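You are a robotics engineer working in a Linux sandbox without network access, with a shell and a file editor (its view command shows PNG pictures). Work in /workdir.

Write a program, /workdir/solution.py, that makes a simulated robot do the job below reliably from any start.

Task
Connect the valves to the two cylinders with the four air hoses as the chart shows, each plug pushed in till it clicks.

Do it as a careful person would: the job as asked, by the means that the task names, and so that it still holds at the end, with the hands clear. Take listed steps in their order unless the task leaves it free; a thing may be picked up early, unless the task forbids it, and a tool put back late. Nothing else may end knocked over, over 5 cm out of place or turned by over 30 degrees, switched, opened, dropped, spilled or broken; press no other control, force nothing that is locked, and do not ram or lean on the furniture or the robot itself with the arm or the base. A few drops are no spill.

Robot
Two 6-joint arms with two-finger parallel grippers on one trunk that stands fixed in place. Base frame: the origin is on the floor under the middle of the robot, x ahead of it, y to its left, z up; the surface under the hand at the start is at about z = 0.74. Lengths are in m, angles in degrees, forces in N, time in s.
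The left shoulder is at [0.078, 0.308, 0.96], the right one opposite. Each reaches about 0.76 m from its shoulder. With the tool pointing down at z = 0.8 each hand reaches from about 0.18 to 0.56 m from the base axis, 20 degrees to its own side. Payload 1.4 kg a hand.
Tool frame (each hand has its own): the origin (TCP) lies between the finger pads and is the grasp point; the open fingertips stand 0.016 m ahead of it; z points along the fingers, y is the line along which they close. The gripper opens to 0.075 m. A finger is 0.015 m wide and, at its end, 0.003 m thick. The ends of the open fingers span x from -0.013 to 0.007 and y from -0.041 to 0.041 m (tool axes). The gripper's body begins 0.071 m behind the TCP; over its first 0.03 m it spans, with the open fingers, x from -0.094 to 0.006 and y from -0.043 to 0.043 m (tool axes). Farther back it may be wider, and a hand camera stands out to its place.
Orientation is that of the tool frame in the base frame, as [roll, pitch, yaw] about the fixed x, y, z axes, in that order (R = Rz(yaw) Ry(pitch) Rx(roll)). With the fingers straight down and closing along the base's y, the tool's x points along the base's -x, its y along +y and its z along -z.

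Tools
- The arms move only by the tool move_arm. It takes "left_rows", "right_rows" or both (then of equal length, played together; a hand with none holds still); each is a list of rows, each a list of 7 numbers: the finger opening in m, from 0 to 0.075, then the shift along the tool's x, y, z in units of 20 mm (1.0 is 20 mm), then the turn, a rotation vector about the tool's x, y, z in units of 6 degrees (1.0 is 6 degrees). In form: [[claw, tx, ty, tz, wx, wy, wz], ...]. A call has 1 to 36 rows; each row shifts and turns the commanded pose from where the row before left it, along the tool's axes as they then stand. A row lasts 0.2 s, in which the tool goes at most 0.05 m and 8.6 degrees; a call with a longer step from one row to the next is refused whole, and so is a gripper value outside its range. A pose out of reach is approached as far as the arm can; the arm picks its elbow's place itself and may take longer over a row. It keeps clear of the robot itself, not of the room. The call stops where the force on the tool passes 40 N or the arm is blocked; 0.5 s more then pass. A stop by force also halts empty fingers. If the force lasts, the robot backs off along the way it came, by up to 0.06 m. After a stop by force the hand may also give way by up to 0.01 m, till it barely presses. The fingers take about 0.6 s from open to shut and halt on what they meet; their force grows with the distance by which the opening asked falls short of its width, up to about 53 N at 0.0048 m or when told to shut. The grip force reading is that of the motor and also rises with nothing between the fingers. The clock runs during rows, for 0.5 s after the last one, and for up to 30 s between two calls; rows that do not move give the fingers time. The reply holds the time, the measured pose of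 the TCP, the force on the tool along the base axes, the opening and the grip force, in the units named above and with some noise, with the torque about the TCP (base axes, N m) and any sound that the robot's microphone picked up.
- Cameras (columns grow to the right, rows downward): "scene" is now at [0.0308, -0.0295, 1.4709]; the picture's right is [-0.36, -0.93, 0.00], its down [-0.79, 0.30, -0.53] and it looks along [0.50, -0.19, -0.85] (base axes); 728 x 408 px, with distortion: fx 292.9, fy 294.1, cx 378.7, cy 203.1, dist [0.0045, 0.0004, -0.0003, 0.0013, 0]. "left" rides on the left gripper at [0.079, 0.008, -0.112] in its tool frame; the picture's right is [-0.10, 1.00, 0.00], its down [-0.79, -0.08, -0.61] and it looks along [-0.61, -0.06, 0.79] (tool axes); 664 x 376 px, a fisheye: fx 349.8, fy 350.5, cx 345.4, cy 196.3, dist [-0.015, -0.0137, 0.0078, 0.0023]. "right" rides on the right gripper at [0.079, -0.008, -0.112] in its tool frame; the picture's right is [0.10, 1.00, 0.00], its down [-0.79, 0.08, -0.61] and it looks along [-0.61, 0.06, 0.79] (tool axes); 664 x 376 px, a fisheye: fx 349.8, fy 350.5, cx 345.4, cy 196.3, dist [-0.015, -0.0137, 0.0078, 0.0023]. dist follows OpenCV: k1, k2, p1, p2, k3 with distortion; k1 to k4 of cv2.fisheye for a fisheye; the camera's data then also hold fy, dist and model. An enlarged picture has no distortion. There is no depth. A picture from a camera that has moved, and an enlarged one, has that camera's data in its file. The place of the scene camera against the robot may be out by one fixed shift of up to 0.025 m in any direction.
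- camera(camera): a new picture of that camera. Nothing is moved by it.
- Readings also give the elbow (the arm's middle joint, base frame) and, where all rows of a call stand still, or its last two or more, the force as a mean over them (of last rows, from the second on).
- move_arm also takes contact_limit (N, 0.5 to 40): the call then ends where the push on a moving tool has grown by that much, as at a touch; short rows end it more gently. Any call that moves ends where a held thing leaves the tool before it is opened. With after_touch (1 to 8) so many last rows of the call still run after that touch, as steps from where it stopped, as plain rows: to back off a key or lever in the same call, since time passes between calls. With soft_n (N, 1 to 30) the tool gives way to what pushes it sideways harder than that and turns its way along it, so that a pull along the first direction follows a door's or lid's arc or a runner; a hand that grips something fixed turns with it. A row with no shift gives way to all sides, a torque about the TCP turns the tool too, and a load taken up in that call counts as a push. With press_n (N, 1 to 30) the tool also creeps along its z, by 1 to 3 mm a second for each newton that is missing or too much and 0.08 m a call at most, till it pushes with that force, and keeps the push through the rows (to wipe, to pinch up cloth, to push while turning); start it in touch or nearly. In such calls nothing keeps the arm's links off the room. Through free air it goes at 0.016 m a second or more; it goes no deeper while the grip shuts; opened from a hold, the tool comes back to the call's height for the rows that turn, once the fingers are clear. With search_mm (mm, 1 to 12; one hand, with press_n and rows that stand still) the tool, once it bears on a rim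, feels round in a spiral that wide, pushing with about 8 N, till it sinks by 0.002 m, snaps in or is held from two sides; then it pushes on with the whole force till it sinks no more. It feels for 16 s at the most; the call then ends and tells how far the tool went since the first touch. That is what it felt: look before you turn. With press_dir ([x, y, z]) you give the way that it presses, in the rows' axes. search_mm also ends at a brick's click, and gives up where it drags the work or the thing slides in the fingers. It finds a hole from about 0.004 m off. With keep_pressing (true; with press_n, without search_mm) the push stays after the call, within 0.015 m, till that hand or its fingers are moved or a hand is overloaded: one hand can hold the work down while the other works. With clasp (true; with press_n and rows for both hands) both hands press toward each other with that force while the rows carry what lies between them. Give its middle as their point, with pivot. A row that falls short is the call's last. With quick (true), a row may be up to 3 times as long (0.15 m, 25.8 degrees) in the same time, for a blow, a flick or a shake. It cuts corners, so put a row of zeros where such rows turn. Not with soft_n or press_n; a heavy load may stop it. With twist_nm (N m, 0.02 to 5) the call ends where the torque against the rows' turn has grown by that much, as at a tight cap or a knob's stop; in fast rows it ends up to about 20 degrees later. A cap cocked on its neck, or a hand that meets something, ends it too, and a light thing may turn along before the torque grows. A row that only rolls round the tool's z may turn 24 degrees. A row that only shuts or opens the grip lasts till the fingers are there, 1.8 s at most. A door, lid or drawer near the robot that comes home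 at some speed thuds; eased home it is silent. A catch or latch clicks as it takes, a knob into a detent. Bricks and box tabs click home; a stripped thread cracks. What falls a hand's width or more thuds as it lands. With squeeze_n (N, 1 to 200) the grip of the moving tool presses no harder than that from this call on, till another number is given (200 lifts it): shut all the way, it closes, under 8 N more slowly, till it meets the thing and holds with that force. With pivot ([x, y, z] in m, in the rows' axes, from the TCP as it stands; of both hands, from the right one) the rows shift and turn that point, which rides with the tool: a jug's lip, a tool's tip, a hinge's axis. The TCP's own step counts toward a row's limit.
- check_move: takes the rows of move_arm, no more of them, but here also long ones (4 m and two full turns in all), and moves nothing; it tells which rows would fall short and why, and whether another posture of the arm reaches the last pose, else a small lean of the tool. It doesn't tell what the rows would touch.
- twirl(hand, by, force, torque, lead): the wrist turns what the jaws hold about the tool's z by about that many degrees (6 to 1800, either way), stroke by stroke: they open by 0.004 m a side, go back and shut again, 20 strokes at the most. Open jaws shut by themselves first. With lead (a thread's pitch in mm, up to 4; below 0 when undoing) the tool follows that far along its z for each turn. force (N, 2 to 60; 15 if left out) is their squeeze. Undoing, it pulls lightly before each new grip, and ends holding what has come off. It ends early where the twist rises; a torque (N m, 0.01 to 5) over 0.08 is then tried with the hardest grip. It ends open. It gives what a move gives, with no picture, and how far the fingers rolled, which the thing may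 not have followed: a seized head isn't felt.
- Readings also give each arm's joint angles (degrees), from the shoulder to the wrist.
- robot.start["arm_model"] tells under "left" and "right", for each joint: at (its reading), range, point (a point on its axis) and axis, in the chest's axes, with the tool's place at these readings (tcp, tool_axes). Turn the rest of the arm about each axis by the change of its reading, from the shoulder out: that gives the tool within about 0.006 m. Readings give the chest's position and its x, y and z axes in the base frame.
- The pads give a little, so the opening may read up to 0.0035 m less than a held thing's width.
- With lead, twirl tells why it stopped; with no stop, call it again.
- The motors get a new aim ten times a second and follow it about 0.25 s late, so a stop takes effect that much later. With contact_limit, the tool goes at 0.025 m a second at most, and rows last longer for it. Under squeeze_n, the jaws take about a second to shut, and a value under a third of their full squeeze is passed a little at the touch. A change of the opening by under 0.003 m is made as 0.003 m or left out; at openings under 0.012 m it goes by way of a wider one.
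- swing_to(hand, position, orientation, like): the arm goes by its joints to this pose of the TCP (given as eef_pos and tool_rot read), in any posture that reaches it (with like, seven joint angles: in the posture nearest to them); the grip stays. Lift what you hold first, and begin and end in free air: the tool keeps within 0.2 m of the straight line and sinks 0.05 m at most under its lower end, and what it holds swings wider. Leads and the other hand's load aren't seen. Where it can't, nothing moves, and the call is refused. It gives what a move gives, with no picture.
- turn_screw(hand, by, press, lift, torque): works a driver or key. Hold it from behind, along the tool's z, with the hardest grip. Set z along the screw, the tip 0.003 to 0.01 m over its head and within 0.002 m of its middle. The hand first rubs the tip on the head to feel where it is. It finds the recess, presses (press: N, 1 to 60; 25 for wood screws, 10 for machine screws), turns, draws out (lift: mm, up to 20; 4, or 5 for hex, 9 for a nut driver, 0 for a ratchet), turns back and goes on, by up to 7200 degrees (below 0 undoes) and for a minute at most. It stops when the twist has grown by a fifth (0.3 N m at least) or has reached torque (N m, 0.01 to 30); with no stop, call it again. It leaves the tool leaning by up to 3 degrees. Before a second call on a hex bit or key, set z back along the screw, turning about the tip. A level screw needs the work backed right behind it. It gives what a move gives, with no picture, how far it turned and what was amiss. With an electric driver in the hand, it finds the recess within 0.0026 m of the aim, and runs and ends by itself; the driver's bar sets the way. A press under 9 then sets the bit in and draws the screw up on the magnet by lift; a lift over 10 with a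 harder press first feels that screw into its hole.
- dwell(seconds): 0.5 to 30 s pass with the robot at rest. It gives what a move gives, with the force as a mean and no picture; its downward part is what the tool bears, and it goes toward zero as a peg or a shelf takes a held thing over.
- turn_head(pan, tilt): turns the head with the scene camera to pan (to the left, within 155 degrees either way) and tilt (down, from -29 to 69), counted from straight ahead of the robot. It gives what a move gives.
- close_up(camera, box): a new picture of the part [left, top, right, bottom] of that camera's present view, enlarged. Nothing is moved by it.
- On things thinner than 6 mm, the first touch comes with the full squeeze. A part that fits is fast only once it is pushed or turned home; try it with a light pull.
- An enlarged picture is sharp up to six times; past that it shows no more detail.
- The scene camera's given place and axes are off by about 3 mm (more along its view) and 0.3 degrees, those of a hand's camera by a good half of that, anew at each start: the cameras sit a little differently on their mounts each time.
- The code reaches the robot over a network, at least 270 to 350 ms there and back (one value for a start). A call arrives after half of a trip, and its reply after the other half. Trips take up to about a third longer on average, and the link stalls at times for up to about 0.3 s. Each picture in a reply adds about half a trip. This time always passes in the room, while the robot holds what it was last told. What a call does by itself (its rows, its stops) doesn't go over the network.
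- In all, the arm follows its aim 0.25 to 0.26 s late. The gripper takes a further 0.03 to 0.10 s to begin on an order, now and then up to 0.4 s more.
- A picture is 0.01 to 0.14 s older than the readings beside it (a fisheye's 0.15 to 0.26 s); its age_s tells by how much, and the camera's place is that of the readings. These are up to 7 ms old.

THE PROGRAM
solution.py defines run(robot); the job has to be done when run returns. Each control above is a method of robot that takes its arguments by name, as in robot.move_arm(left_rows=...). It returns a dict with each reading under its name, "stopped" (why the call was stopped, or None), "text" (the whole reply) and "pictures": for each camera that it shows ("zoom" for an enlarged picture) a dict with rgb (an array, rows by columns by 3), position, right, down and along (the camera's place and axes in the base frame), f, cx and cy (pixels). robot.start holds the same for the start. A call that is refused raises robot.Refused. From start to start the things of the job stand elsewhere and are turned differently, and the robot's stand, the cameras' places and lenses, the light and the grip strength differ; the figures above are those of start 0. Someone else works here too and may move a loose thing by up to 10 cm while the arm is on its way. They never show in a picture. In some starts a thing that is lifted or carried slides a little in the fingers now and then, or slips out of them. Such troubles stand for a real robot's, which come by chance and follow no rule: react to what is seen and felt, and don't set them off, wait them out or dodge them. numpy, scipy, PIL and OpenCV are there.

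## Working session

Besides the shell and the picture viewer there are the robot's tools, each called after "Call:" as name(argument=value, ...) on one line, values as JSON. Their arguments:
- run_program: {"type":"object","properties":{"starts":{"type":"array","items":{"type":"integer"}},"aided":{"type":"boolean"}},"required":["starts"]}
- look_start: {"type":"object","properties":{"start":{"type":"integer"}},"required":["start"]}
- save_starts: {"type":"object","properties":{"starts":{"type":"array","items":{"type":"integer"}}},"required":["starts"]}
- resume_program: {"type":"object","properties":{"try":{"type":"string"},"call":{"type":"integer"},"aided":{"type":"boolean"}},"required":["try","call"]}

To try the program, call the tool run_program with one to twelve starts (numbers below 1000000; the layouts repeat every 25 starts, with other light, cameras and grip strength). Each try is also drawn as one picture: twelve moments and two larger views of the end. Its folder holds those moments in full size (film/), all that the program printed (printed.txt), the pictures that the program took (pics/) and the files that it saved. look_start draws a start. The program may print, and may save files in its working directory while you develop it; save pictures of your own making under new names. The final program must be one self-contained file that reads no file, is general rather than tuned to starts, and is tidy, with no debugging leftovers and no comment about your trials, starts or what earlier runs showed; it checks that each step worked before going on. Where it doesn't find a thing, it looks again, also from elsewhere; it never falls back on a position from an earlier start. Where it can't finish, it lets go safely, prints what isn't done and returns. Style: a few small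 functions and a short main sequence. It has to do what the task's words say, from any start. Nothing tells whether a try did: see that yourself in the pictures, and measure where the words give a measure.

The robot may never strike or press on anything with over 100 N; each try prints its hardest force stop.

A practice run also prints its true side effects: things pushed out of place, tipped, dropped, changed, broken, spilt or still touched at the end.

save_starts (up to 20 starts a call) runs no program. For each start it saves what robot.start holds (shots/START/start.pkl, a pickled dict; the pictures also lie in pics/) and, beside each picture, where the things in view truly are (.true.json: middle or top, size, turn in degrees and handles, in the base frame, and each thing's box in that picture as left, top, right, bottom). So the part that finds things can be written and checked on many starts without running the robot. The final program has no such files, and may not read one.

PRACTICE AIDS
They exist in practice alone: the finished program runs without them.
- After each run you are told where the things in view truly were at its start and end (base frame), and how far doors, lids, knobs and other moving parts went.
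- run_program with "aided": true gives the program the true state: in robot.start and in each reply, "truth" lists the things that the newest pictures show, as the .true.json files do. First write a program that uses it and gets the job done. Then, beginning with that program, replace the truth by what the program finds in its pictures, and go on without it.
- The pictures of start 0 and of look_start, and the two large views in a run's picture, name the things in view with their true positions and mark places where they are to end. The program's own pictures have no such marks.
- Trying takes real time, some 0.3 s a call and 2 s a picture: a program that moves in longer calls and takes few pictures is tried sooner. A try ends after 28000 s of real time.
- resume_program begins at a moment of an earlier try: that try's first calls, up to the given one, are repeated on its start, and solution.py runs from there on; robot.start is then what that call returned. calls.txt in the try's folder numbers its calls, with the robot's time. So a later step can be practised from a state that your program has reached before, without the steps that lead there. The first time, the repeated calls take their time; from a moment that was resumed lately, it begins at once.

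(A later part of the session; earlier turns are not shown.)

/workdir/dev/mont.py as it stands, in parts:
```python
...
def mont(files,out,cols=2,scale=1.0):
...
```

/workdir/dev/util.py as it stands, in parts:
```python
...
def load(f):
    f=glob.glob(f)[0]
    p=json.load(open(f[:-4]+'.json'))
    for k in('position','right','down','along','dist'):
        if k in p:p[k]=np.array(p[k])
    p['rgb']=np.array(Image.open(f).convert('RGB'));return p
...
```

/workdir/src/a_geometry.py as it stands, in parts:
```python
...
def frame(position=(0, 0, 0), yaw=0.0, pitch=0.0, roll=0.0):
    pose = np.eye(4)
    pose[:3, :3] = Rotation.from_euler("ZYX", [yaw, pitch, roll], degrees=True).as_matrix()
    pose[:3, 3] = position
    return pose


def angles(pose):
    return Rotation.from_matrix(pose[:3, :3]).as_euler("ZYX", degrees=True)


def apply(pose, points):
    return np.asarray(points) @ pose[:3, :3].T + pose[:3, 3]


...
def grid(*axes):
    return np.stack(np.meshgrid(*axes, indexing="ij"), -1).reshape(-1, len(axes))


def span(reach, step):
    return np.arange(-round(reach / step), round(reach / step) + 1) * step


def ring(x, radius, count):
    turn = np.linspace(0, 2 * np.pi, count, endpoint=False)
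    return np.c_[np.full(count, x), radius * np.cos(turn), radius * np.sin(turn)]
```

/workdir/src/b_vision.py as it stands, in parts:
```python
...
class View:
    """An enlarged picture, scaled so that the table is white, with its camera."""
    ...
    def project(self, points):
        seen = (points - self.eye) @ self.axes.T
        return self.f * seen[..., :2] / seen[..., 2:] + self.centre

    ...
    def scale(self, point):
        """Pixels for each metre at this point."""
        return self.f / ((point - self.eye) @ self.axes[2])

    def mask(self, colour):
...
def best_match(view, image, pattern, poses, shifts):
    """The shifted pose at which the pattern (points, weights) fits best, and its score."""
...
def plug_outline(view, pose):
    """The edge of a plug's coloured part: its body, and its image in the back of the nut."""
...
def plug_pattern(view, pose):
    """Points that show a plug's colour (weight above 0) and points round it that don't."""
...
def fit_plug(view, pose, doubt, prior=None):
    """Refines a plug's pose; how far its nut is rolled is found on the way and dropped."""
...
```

```bash
cd /workdir && cat dev/base1.py && cat dev/util.py dev/mont.py dev/t1.py && tail -60 solution.py
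```

```text
import numpy as np
from scipy.spatial.transform import Rotation as Rot
np.set_printoptions(precision=4,suppress=True,linewidth=200)
def pose(r,h): return np.array(r[h+'_eef_pos']), Rot.from_euler('xyz',r[h+'_tool_rot'],degrees=True).as_matrix()
DOWN=np.diag([-1.,1,-1])
def tool(yaw=0,tilt=0,roll=0): return Rot.from_euler('ZXY',[yaw,roll,-tilt],degrees=True).as_matrix()@DOWN
def rows_between(p0,R0,p1,R1,g,step=0.03,turn=6,n=None):
    w=Rot.from_matrix(R0.T@R1).as_rotvec()
    n=n or max(1,int(np.ceil(max(np.linalg.norm(p1-p0)/step,np.degrees(np.linalg.norm(w))/turn))))
    rows=[];R=R0
    for i in range(n):
        rows.append([g,*(R.T@(p1-p0)/n/0.02),*(np.degrees(w)/n/6)])
        R=R@Rot.from_rotvec(w/n).as_matrix()
    return [[float(x) for x in r] for r in rows]
class Bot:
    def __init__(s,robot):
        s.robot=robot;s.r=robot.start
        s.cmd={h:pose(s.r,h) for h in('left','right')}; s.g={h:0.075 for h in s.cmd}
    def go(s,h,p,R=None,g=None,step=0.03,hold=0,quiet=False,**kw):
        if g is not None: s.g[h]=g
        R=s.cmd[h][1] if R is None else R
        p=np.array(p,float)
        rows=rows_between(*s.cmd[h],p,R,s.g[h],step)+[[s.g[h],0,0,0,0,0,0]]*hold
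        s.r=s.robot.move_arm(**{h+'_rows':rows},**kw)
        s.cmd[h]=(p,R)
        pm,Rm=pose(s.r,h)
        if not quiet: print(s.r['t'],h,'cmd',p,'err mm',((pm-p)*1000).round(1),'rot',np.degrees(Rot.from_matrix(Rm@R.T).as_rotvec()).round(1),'F',s.r[h+'_wrist_force'],'gap',s.r[h+'_finger_gap'],s.r['stopped'],s.r[h+'_joint angles'])
        return s.r
def project(pic,P):
    d=np.asarray(P,float)-pic['position'];x,y,z=d@pic['right'],d@pic['down'],d@pic['along']
    if pic.get('model')=='fisheye':
        r=np.hypot(x,y);t=np.arctan2(r,z);k=pic['dist'];td=t*(1+k[0]*t**2+k[1]*t**4+k[2]*t**6+k[3]*t**8)
        x,y=x/r*td,y/r*td
    else: x,y=x/z,y/z
    return np.stack([pic['f']*x+pic['cx'],pic.get('fy',pic['f'])*y+pic['cy']],-1)
def zoom(robot,cam,pic,P,z):
    u,v=project(pic,P);H,W=pic['rgb'].shape[:2];w,h=W/z/2,H/z/2
    u=np.clip(u,w,W-w);v=np.clip(v,h,H-h)
    return robot.close_up(camera=cam,box=[int(round(x)) for x in(u-w,v-h,u+w,v+h)])['pictures']['zoom']
import numpy as np, cv2
class Kin:
    def __init__(s,start,h):
        m=start['arm_model'][h];k=[i for i,a in enumerate(m['axis']) if any(a)]
        C=np.array(start['chest axes']).T;c=np.array(start['chest position'])
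        s.at=np.radians(m['at'])[k];s.range=np.radians(m['range'])[k]
        s.pt=np.array(m['point'])[k]@C.T+c;s.ax=np.array(m['axis'])[k]@C.T
        s.tcp=C@m['tcp']+c;s.R=C@np.array(m['tool_axes']).T
    def fk(s,q):
        R=np.eye(3);t=np.zeros(3);A=[];P=[]
        for a,p,d in zip(s.ax,s.pt,q-s.at):
            A.append(R@a);P.append(R@p+t)
            Q=cv2.Rodrigues(a*d)[0];t=t+R@(p-Q@p);R=R@Q
        p=R@s.tcp+t
        return p,R@s.R,np.vstack([np.cross(A,p-np.array(P)).T,np.array(A).T])
    def ik(s,p,R):
        q=np.radians([0,30,100,45,90,0])
        for i in range(30):
            p0,R0,J=s.fk(q);e=np.r_[p-p0,cv2.Rodrigues(R@R0.T)[0].ravel()]
            if abs(e).max()<1e-4: return np.degrees(q),np.degrees(np.minimum(q-s.range[:,0],s.range[:,1]-q).min())
            d=J.T@np.linalg.solve(J@J.T+1e-4*np.eye(6),e);q=q+d*min(1,0.6/abs(d).max())
        return None,-99
def plugs(robot,col):
    r=robot.camera(camera='scene')
    L=[(np.array(t['centre']),(t['yaw']+270)%360-180,t['tilt']) for t in r['truth'] if t['name']==col+' hose plug'];print(col,L)
    return L,r['pictures']['scene']
def park(b,h):
    b.go(h,b.cmd[h][0]*[1,1,0]+[0,0,0.9],quiet=True)
    b.go(h,[0.33,0.3 if h=='left' else -0.3,0.95],tool(0,10),quiet=True)
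    b.go(h,[0.2,0.56 if h=='left' else -0.56,1.0],tool(),quiet=True)
def tipzoom(b,h,z,off=(-0.012,0,0.012)):
    pic=b.robot.start['pictures'][h];p,R=pose(b.robot.start,h)
    return zoom(b.robot,h,pic,p+R@off,z)
def pick(b,h,c,yaw,tyaw,tilt):
    a=np.radians(yaw);g=c-0.007*np.array([np.cos(a),np.sin(a),0]);R=tool(tyaw,tilt)
    p=g-R@[-0.003,0,0.009]
    b.go(h,p+[0,0,0.14],R,0.035,quiet=True)
    b.go(h,p+[0,0,0.04],R,quiet=True)
    tipzoom(b,h,3,(0.01,0,0.035))
    b.go(h,p+[0,0,-0.003],R,step=0.01)
    b.go(h,p+[0,0,-0.003],R,0.0,hold=3)
    tipzoom(b,h,5)
    b.go(h,p+[0,0,0.04],R,quiet=True)
def lay(b,h):
    p=b.cmd[h][0]*[1,1,0]
    b.go(h,p+[0,0,0.759],step=0.01)
    b.go(h,p+[0,0,0.759],g=0.035,hold=2,quiet=True)
import numpy as np, json, cv2, glob, sys, os, pickle
from PIL import Image
sys.path.insert(0,'/workdir/dev')
from mont import mont
np.set_printoptions(precision=4,suppress=True,linewidth=200)
def load(f):
    f=glob.glob(f)[0]
    p=json.load(open(f[:-4]+'.json'))
    for k in('position','right','down','along','dist'):
        if k in p:p[k]=np.array(p[k])
    p['rgb']=np.array(Image.open(f).convert('RGB'));return p
def ray(p,uv):
    uv=np.asarray(uv,float)
    x=(uv[...,0]-p['cx'])/p['f'];y=(uv[...,1]-p['cy'])/p.get('fy',p['f'])
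    return x[...,None]*p['right']+y[...,None]*p['down']+p['along']
def onplane(p,uv,val,ax=2):
    d=ray(p,uv);return p['position']+d*((val-p['position'][ax])/d[...,ax])[...,None]
import sys
from PIL import Image, ImageDraw
def mont(files,out,cols=2,scale=1.0):
    ims=[Image.open(f).convert('RGB') if isinstance(f,str) else Image.fromarray(f) for f in files]
    ims=[i.resize((int(i.width*scale),int(i.height*scale)),Image.LANCZOS) if scale!=1 else i for i in ims]
    w=max(i.width for i in ims);h=max(i.height for i in ims)
    rows=(len(ims)+cols-1)//cols
    M=Image.new('RGB',(w*cols,h*rows))
    for k,i in enumerate(ims):
        if isinstance(files[k],str): ImageDraw.Draw(i).text((2,2),'/'.join(files[k].split('/')[-3::2]),fill=(255,255,0))
        M.paste(i,((k%cols)*w,(k//cols)*h))
    M.save(out)
if __name__=='__main__':
    mont(sys.argv[3:],'/workdir/dev/m.png',int(sys.argv[1]),float(sys.argv[2]))
from util import *
import time
exec(open('/workdir/src/a_geometry.py').read());exec(open('/workdir/src/b_vision.py').read())
for d in sorted(glob.glob('/workdir/runs/00[89]_*')):
    f=sorted(glob.glob(d+'/pics/*zoom.png'));v=View(load(f[0]));t=time.time()
    rig,h=find_rig(v)
    print(d[-7:],rig[:3,3],angles(rig).round(2),round(h),round(time.time()-t,1))
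        R=np.eye(3);t=np.zeros(3);A=[];P=[]
        for a,p,d in zip(s.ax,s.pt,q-s.at):
            A.append(R@a);P.append(R@p+t)
            Q=cv2.Rodrigues(a*d)[0];t=t+R@(p-Q@p);R=R@Q
        p=R@s.tcp+t
        return p,R@s.R,np.vstack([np.cross(A,p-np.array(P)).T,np.array(A).T])
    def ik(s,p,R):
        q=np.radians([0,30,100,45,90,0])
        for i in range(30):
            p0,R0,J=s.fk(q);e=np.r_[p-p0,cv2.Rodrigues(R@R0.T)[0].ravel()]
            if abs(e).max()<1e-4: return np.degrees(q),np.degrees(np.minimum(q-s.range[:,0],s.range[:,1]-q).min())
            d=J.T@np.linalg.solve(J@J.T+1e-4*np.eye(6),e);q=q+d*min(1,0.6/abs(d).max())
        return None,-99
def plugs(robot,col):
    r=robot.camera(camera='scene')
    L=[(np.array(t['centre']),(t['yaw']+270)%360-180,t['tilt']) for t in r['truth'] if t['name']==col+' hose plug'];print(col,L)
    return L,r['pictures']['scene']
def park(b,h):
    b.go(h,b.cmd[h][0]*[1,1,0]+[0,0,0.9],quiet=True)
    b.go(h,[0.33,0.3 if h=='left' else -0.3,0.95],tool(0,10),quiet=True)
    b.go(h,[0.2,0.56 if h=='left' else -0.56,1.0],tool(),quiet=True)
def tipzoom(b,h,z,off=(-0.012,0,0.012)):
    pic=b.robot.start['pictures'][h];p,R=pose(b.robot.start,h)
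    return zoom(b.robot,h,pic,p+R@off,z)
def pick(b,h,c,yaw,tyaw,tilt):
    a=np.radians(yaw);g=c-0.007*np.array([np.cos(a),np.sin(a),0]);R=tool(tyaw,tilt)
    p=g-R@[-0.003,0,0.009]
    b.go(h,p+[0,0,0.14],R,0.035,quiet=True)
    b.go(h,p+[0,0,0.04],R,quiet=True)
    tipzoom(b,h,3,(0.01,0,0.035))
    b.go(h,p+[0,0,-0.003],R,step=0.01)
    b.go(h,p+[0,0,-0.003],R,0.0,hold=3)
    tipzoom(b,h,5)
    b.go(h,p+[0,0,0.04],R,quiet=True)
def lay(b,h):
    p=b.cmd[h][0]*[1,1,0]
    b.go(h,p+[0,0,0.759],step=0.01)
    b.go(h,p+[0,0,0.759],g=0.035,hold=2,quiet=True)
def run(robot):
    b=Bot(robot)
    b.go('left',[0.2,0.56,1.0],tool(),quiet=True)
    b.go('right',[0.2,-0.56,1.0],tool(),quiet=True)
    robot.turn_head(pan=0,tilt=55)
    for h,s,col in [('right',-1,'black'),('left',1,'blue')]:
        L,sp=plugs(robot,col);c,yaw,_=min(L,key=lambda a:a[0][0])
        pick(b,h,c,yaw,yaw+s*180,15)
        b.go(h,[0.30,c[1],0.80],tool(s*70,15),quiet=True)
        b.go(h,[0.30,s*0.06,0.80],tool(s*70,15))
        lay(b,h);park(b,h)
        L,sp=plugs(robot,col);zoom(robot,'scene',sp,[0.45,0,0.74],1.8)
    c,yaw,_=min(L,key=lambda a:a[0][0])
    pick(b,h,c,yaw,yaw,25)
    b.go(h,[0.33,-0.03,0.80],tool(-90,25),quiet=True)
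    b.go(h,[0.40,0.03,0.79],tool(0,25),quiet=True)
    b.go(h,[0.43,0.032,0.79],tool(0,25))
    plugs(robot,col);zoom(robot,'scene',sp,[0.47,0.03,0.78],6)
    robot.camera(camera='left');tipzoom(b,h,5,(-0.025,0,0.016))
    b.go('right',[0.36,-0.25,0.9],tool(80,30),0.075,quiet=True)
    b.go('right',[0.37,-0.16,0.81],tool(90,45),quiet=True)
    pic=robot.camera(camera='right')['pictures']['right'];zoom(robot,'right',pic,[0.40,0.03,0.83],2.5);zoom(robot,'right',pic,[0.45,0.03,0.78],6)
```

```bash
cd /workdir && python3 dev/mont.py 3 0.9 $(for s in 0 1 2 3 4 5 6 7 8 9 10 11; do ls runs/008_start$s/pics/*zoom.png | head -1; done) && cp dev/m.png dev/m0.png && python3 dev/mont.py 3 0.9 $(for s in 12 13 14 15 16 17 18 19 20 22 23 24; do ls runs/009_start$s/pics/*zoom.png | head -1; done) && cp dev/m.png dev/m1.png && python3 dev/mont.py 4 0.7 runs/014_start21/pics/{008,011,029,032,049,053,062}_zoom.png runs/014_start21/pics/061_left.png runs/014_start21/pics/06{7,8}* runs/004_start0/pics/014_zoom.png 2>&1 | tail -1; ls runs/014_start21/pics | grep png | tr '\n' ' '
```

```text
PIL.UnidentifiedImageError: cannot identify image file 'runs/014_start21/pics/067_zoom.json'
000_left.png 000_right.png 000_scene.png 004_scene.png 008_zoom.png 011_zoom.png 023_scene.png 024_zoom.png 025_scene.png 029_zoom.png 032_zoom.png 044_scene.png 045_zoom.png 049_zoom.png 053_zoom.png 059_scene.png 060_zoom.png 061_left.png 062_zoom.png 066_right.png 067_zoom.png 068_zoom.png 
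```

View /workdir/dev/m0.png

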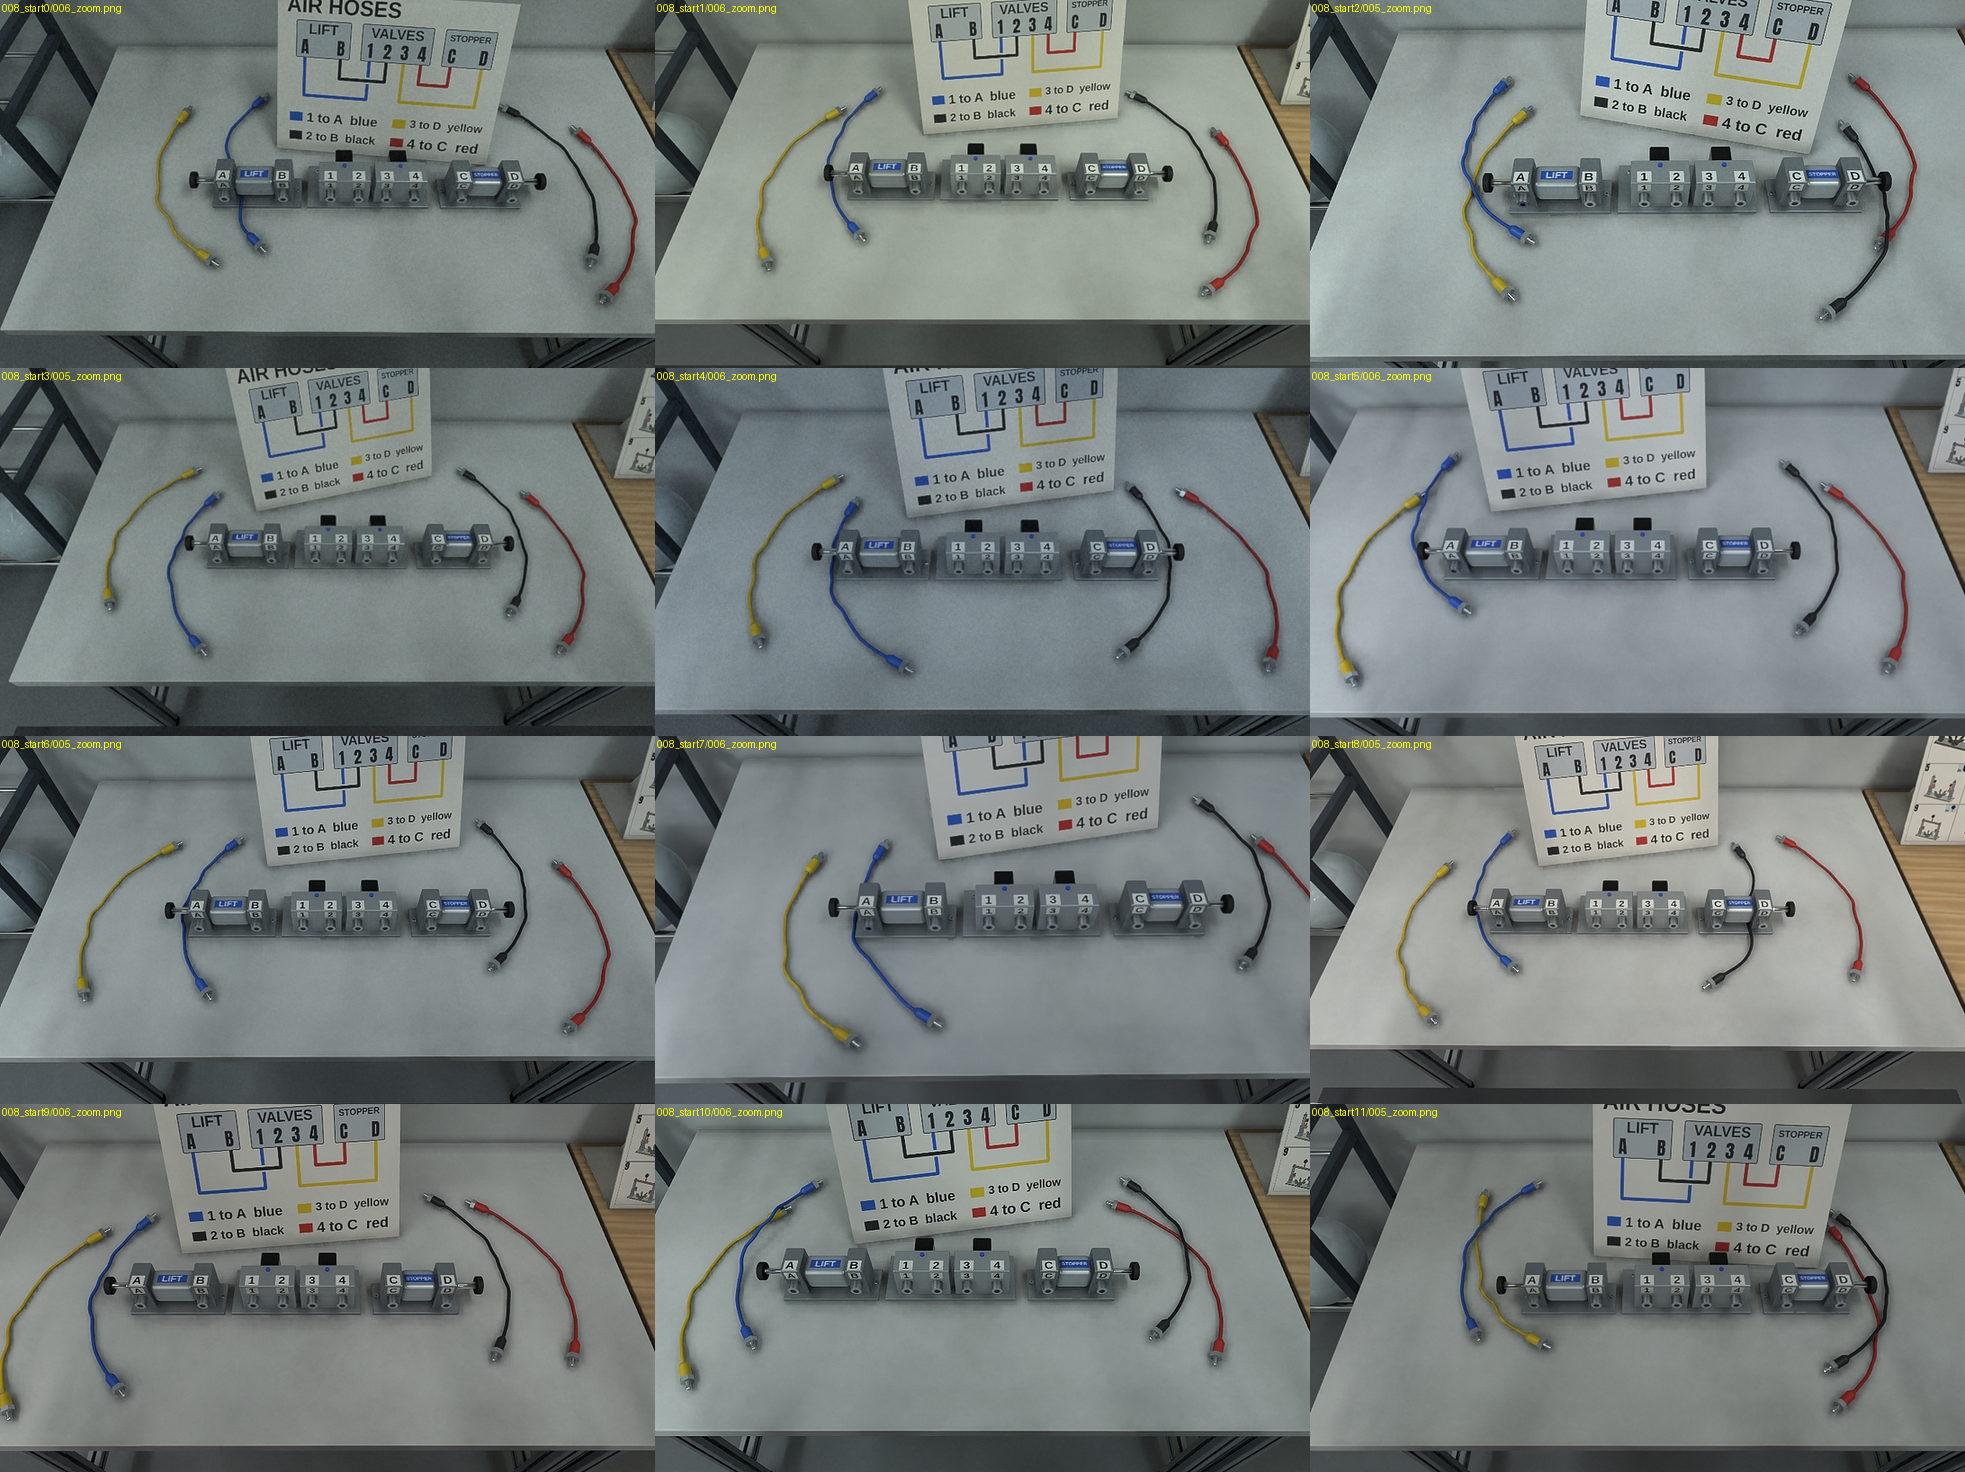

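View /workdir/dev/m1.png

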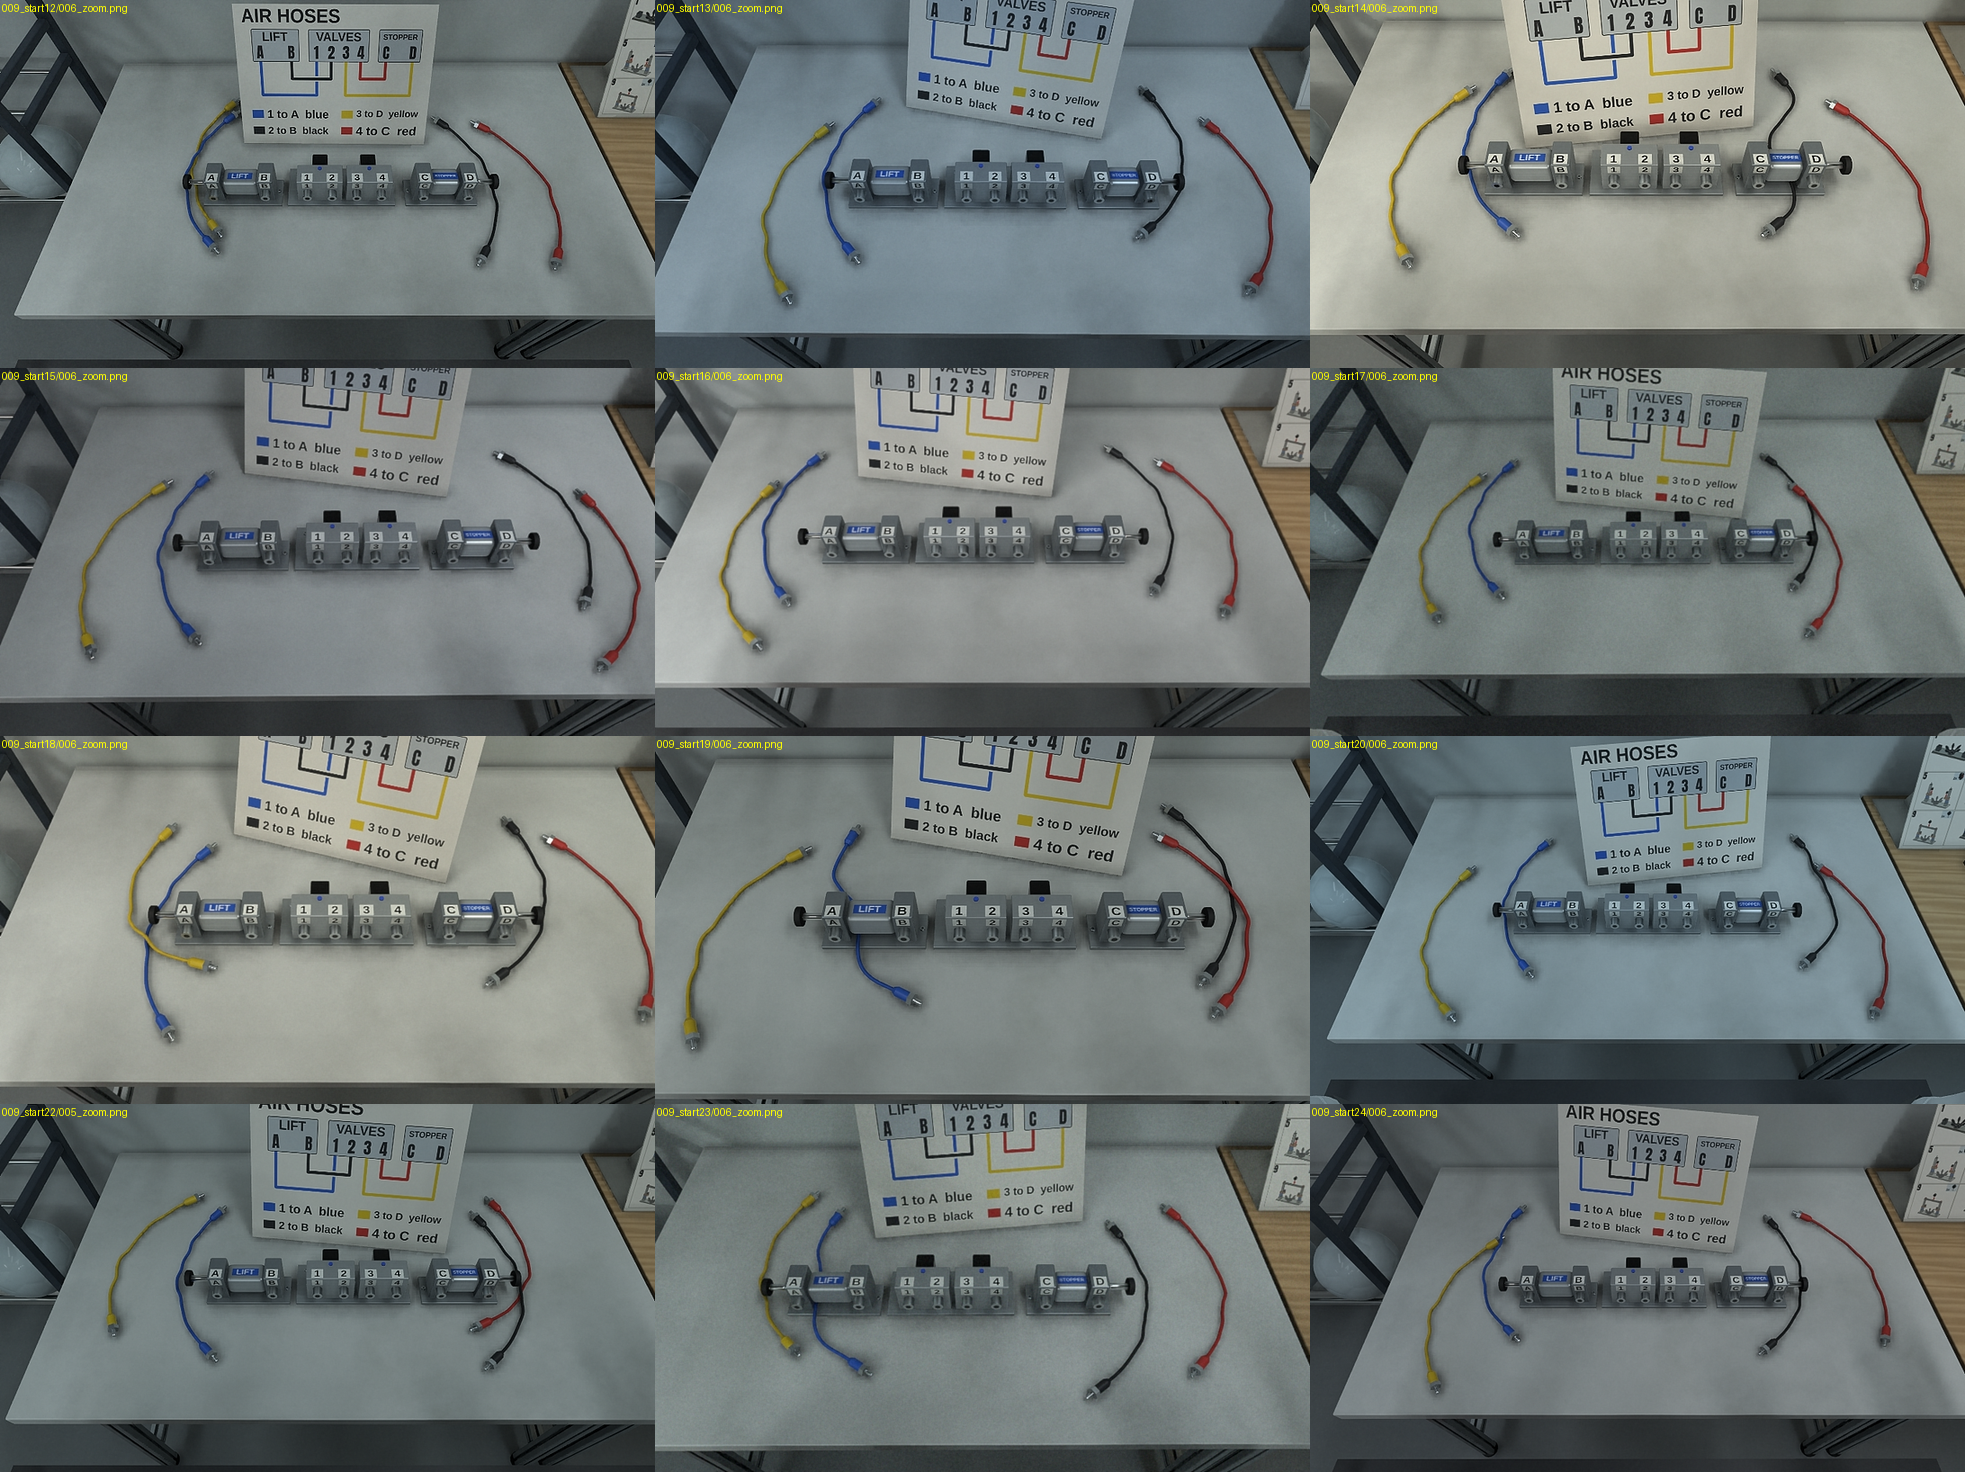

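```bash
cd /workdir && python3 dev/mont.py 4 0.72 runs/014_start21/pics/{008,011,029,032,049,053,062}_zoom.png runs/014_start21/pics/061_left.png runs/014_start21/pics/06{0,7,8}*.png runs/004_start0/pics/014_zoom.png; cat runs/014_start21/printed.txt | tail -22 | cut -c1-260
```

```text
black [(array([ 0.433, -0.286,  0.749]), 137.0, 90), (array([ 0.782, -0.306,  0.749]), 37.0, 90)]
12.6 right cmd [ 0.4343 -0.2872  0.7539] err mm [ 1.6 -0.1  6.6] rot [ 0.3 -0.3  0.2] F [-2.7, 0.4, 4.2] gap 0.0348 None [1.9, 35.6, 0.0, 110.4, 22.9, 100.2, 43.8]
14.4 right cmd [ 0.4343 -0.2872  0.7539] err mm [1.8 0.3 5.8] rot [ 0.4 -0.6  0.2] F [0.1, 0.1, 0.2] gap 0.0144 None [1.9, 35.6, 0.0, 110.7, 22.4, 100.2, 43.8]
20.3 right cmd [ 0.3  -0.06  0.8 ] err mm [ 1.4 -0.7  0.8] rot [-0.1 -0.4  0. ] F [-1.2, -1.6, -0.3] gap 0.0144 None [45.0, 27.7, 0.0, 111.8, 46.7, 103.9, 115.8]
22.2 right cmd [ 0.3   -0.06   0.759] err mm [3.  0.5 3.3] rot [ 0.1 -0.5 -0.1] F [-0.8, -0.3, 0.3] gap 0.0144 None [45.0, 33.3, 0.0, 113.8, 39.0, 103.9, 115.9]
black [(array([ 0.302, -0.058,  0.749]), 104.0, 90), (array([ 0.535, -0.347,  0.749]), -22.0, 90)]
blue [(array([0.395, 0.258, 0.749]), -128.0, 90), (array([0.737, 0.329, 0.749]), -28.0, 90)]
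40.4 left cmd [0.3961 0.2594 0.7539] err mm [-0.3  0.   2.1] rot [-0.5 -0.3 -0. ] F [-0.2, 0.0, 0.7] gap 0.035 None [6.8, 30.8, 0.0, 120.2, 20.7, 102.4, 58.0]
42.1 left cmd [0.3961 0.2594 0.7539] err mm [-0.7  0.   1.6] rot [-0.1 -0.  -0. ] F [0.0, 0.7, 0.5] gap 0.0144 None [6.9, 31.0, 0.0, 120.0, 21.0, 102.7, 58.0]
47.8 left cmd [0.3  0.06 0.8 ] err mm [-0.9  0.6  1.1] rot [ 0.1  0.3 -1.1] F [-0.5, 1.3, -0.3] gap 0.0144 None [45.1, 27.7, 0.0, 111.7, 47.0, 103.6, 114.7]
49.7 left cmd [0.3   0.06  0.759] err mm [ 0.8 -1.4  3.7] rot [ 0.   0.1 -1.2] F [0.7, 0.0, 0.4] gap 0.0144 None [45.1, 33.4, 0.0, 113.4, 39.5, 103.6, 114.7]
blue [(array([0.307, 0.046, 0.749]), -101.0, 90), (array([0.553, 0.316, 0.749]), 16.0, 90)]
68.3 left cmd [0.3096 0.0593 0.7529] err mm [ 1.4 -0.7  1.9] rot [-0.2 -0.2  0.1] F [0.4, -0.6, 0.3] gap 0.0353 None [39.5, 30.0, 0.0, 123.4, 13.7, 68.3, -58.9]
70.2 left cmd [0.3096 0.0593 0.7529] err mm [ 2.  -0.9  3. ] rot [-0.3 -0.1  0.2] F [-0.1, -0.8, 2.8] gap 0.0173 None [39.3, 30.0, 0.0, 123.2, 14.0, 68.0, -59.0]
78.7 left cmd [0.43  0.032 0.79 ] err mm [ 0.6 -0.1  1. ] rot [ 0.  -0.4  0.3] F [-1.0, 0.8, 0.2] gap 0.0171 None [38.3, 40.5, 0.0, 94.7, 24.5, 105.5, 35.8]
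blue [(array([0.433, 0.023, 0.786]), 0.0, 93), (array([0.465, 0.258, 0.749]), 20.0, 92)]
```

View /workdir/dev/m.png

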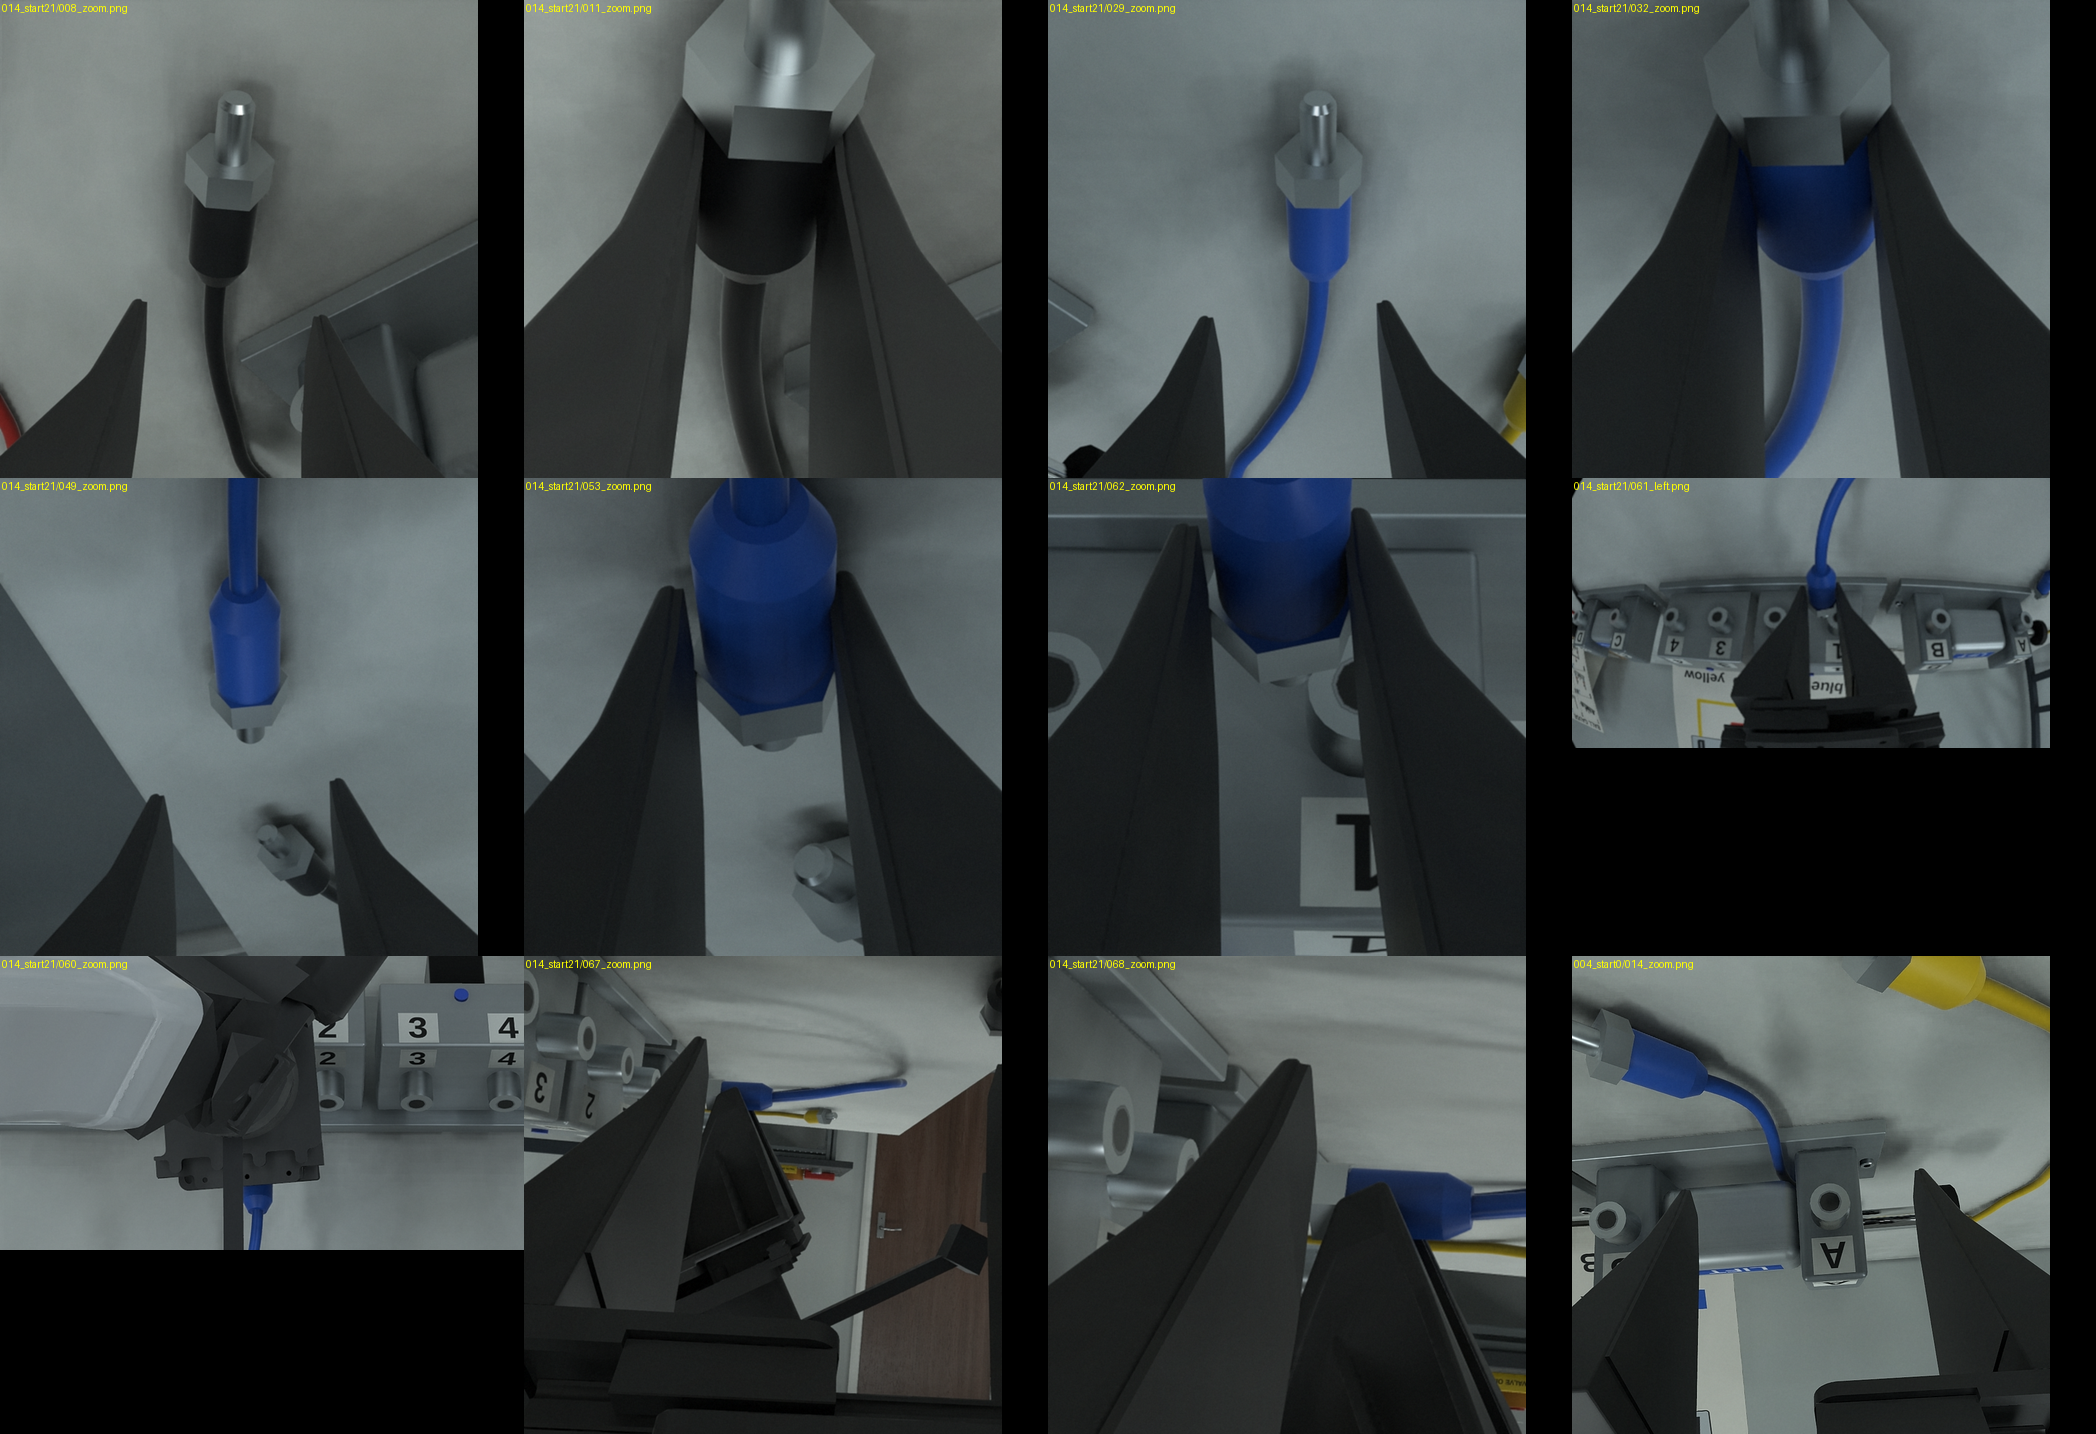

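```bash
cd /workdir/dev && cat >> util.py <<'EOF'
def lib(*names):
    g={}
    for f in sorted(glob.glob('/workdir/src/*.py')): exec(compile(open(f).read(),f,'exec'),g)
    return g
def canvas(v,gain=200,gamma=0.7):
    return np.ascontiguousarray((v.rgb.clip(0,1.27)**gamma*gain).clip(0,255).astype(np.uint8))
def dots(im,px,col=(255,0,0),r=1):
    for u in np.asarray(px).reshape(-1,2):
        if np.isfinite(u).all() and abs(u).max()<5000: cv2.circle(im,tuple(int(round(x*16)) for x in u),int(r*16),col,-1,cv2.LINE_AA,4)
EOF
cat > t2.py <<'EOF'
from util import *
import time
globals().update(lib())
D='/workdir/runs/014_start21/pics/'
ims=[]
for n,col,c,yaw in [('008','black',[0.433,-0.286,0.749],137),('029','blue',[0.395,0.258,0.749],-128),('049','blue',[0.307,0.046,0.749],-101),('053','blue',[0.307,0.046,0.749],-101),('011','black',[0.433,-0.286,0.749],137),('062','blue',[0.433,0.023,0.786],0)]:
    v=View(load(D+n+'_zoom.png'));t=time.time()
    p0=frame(c,yaw)@frame((-0.0065,0,0))
    m=cv2.GaussianBlur(v.mask(col).astype(np.float32),(0,0),0.001*v.scale(p0[:3,3]))
    p1,s=best_match(v,m,lambda p:plug_pattern(v,p),[p0@frame(yaw=a) for a in span(20,4)],grid(span(0.03,0.001),span(0.03,0.001),[0]))
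    p2,h=fit_plug(v,p1,(0.01,0.01,0.01,5,10))
    print(n,s,h,(p2[:3,3]-p0[:3,3])*1000,angles(p2),time.time()-t,v.scale(p2[:3,3]))
    im=canvas(v);dots(im,v.project(apply(p1,plug_outline(v,p1)[0])),(255,255,0),0.7);dots(im,v.project(apply(p2,plug_outline(v,p2)[0])))
    dots(im,v.project(apply(p2,np.vstack([ring(TIP_X,0.003,20),ring(BODY_X,NUT_R,6),ring(BODY_X+.008,NUT_R,6),ring(-BODY_X,BODY_R,24),ring(TAIL_X,TAIL_R,16)]))),(0,255,0),1.5)
    ims.append(im)
mont(ims,'m.png',3)
EOF
python3 t2.py
```

```text
008 0.9468543477340735 0.8962544055327007 [ 2.2945 -3.8036 -3.7597] [136.9102  -1.3137   0.3015] 0.10906291007995605 5392.085464495714
029 0.9120582265800867 0.8931281853857196 [ -3.0369   6.942  -10.2882] [-132.0909   -4.0024   -3.5216] 0.0911257266998291 5307.147937843838
049 0.9590437946568765 0.8215023212745055 [  3.4321   2.8217 -10.2121] [-104.3993   -0.3334   -2.8159] 0.08816909790039062 5608.74715038952
053 0.8226886926274952 0.4415299963702161 [ 6.0624  8.6011 -1.1641] [-103.1253   -8.9303   35.663 ] 0.09281516075134277 12309.10494761632
011 0.6562860784873921 0.4507713059084555 [-2.5844 -3.3745  0.7226] [120.7778   0.2732  10.6011] 0.10768795013427734 11762.111756875112
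062 0.6739962097507155 0.49830203874041235 [-1.9813 11.9021 -4.6519] [-4.025  -0.2642 -9.9856] 0.09455347061157227 12711.172753991937
```

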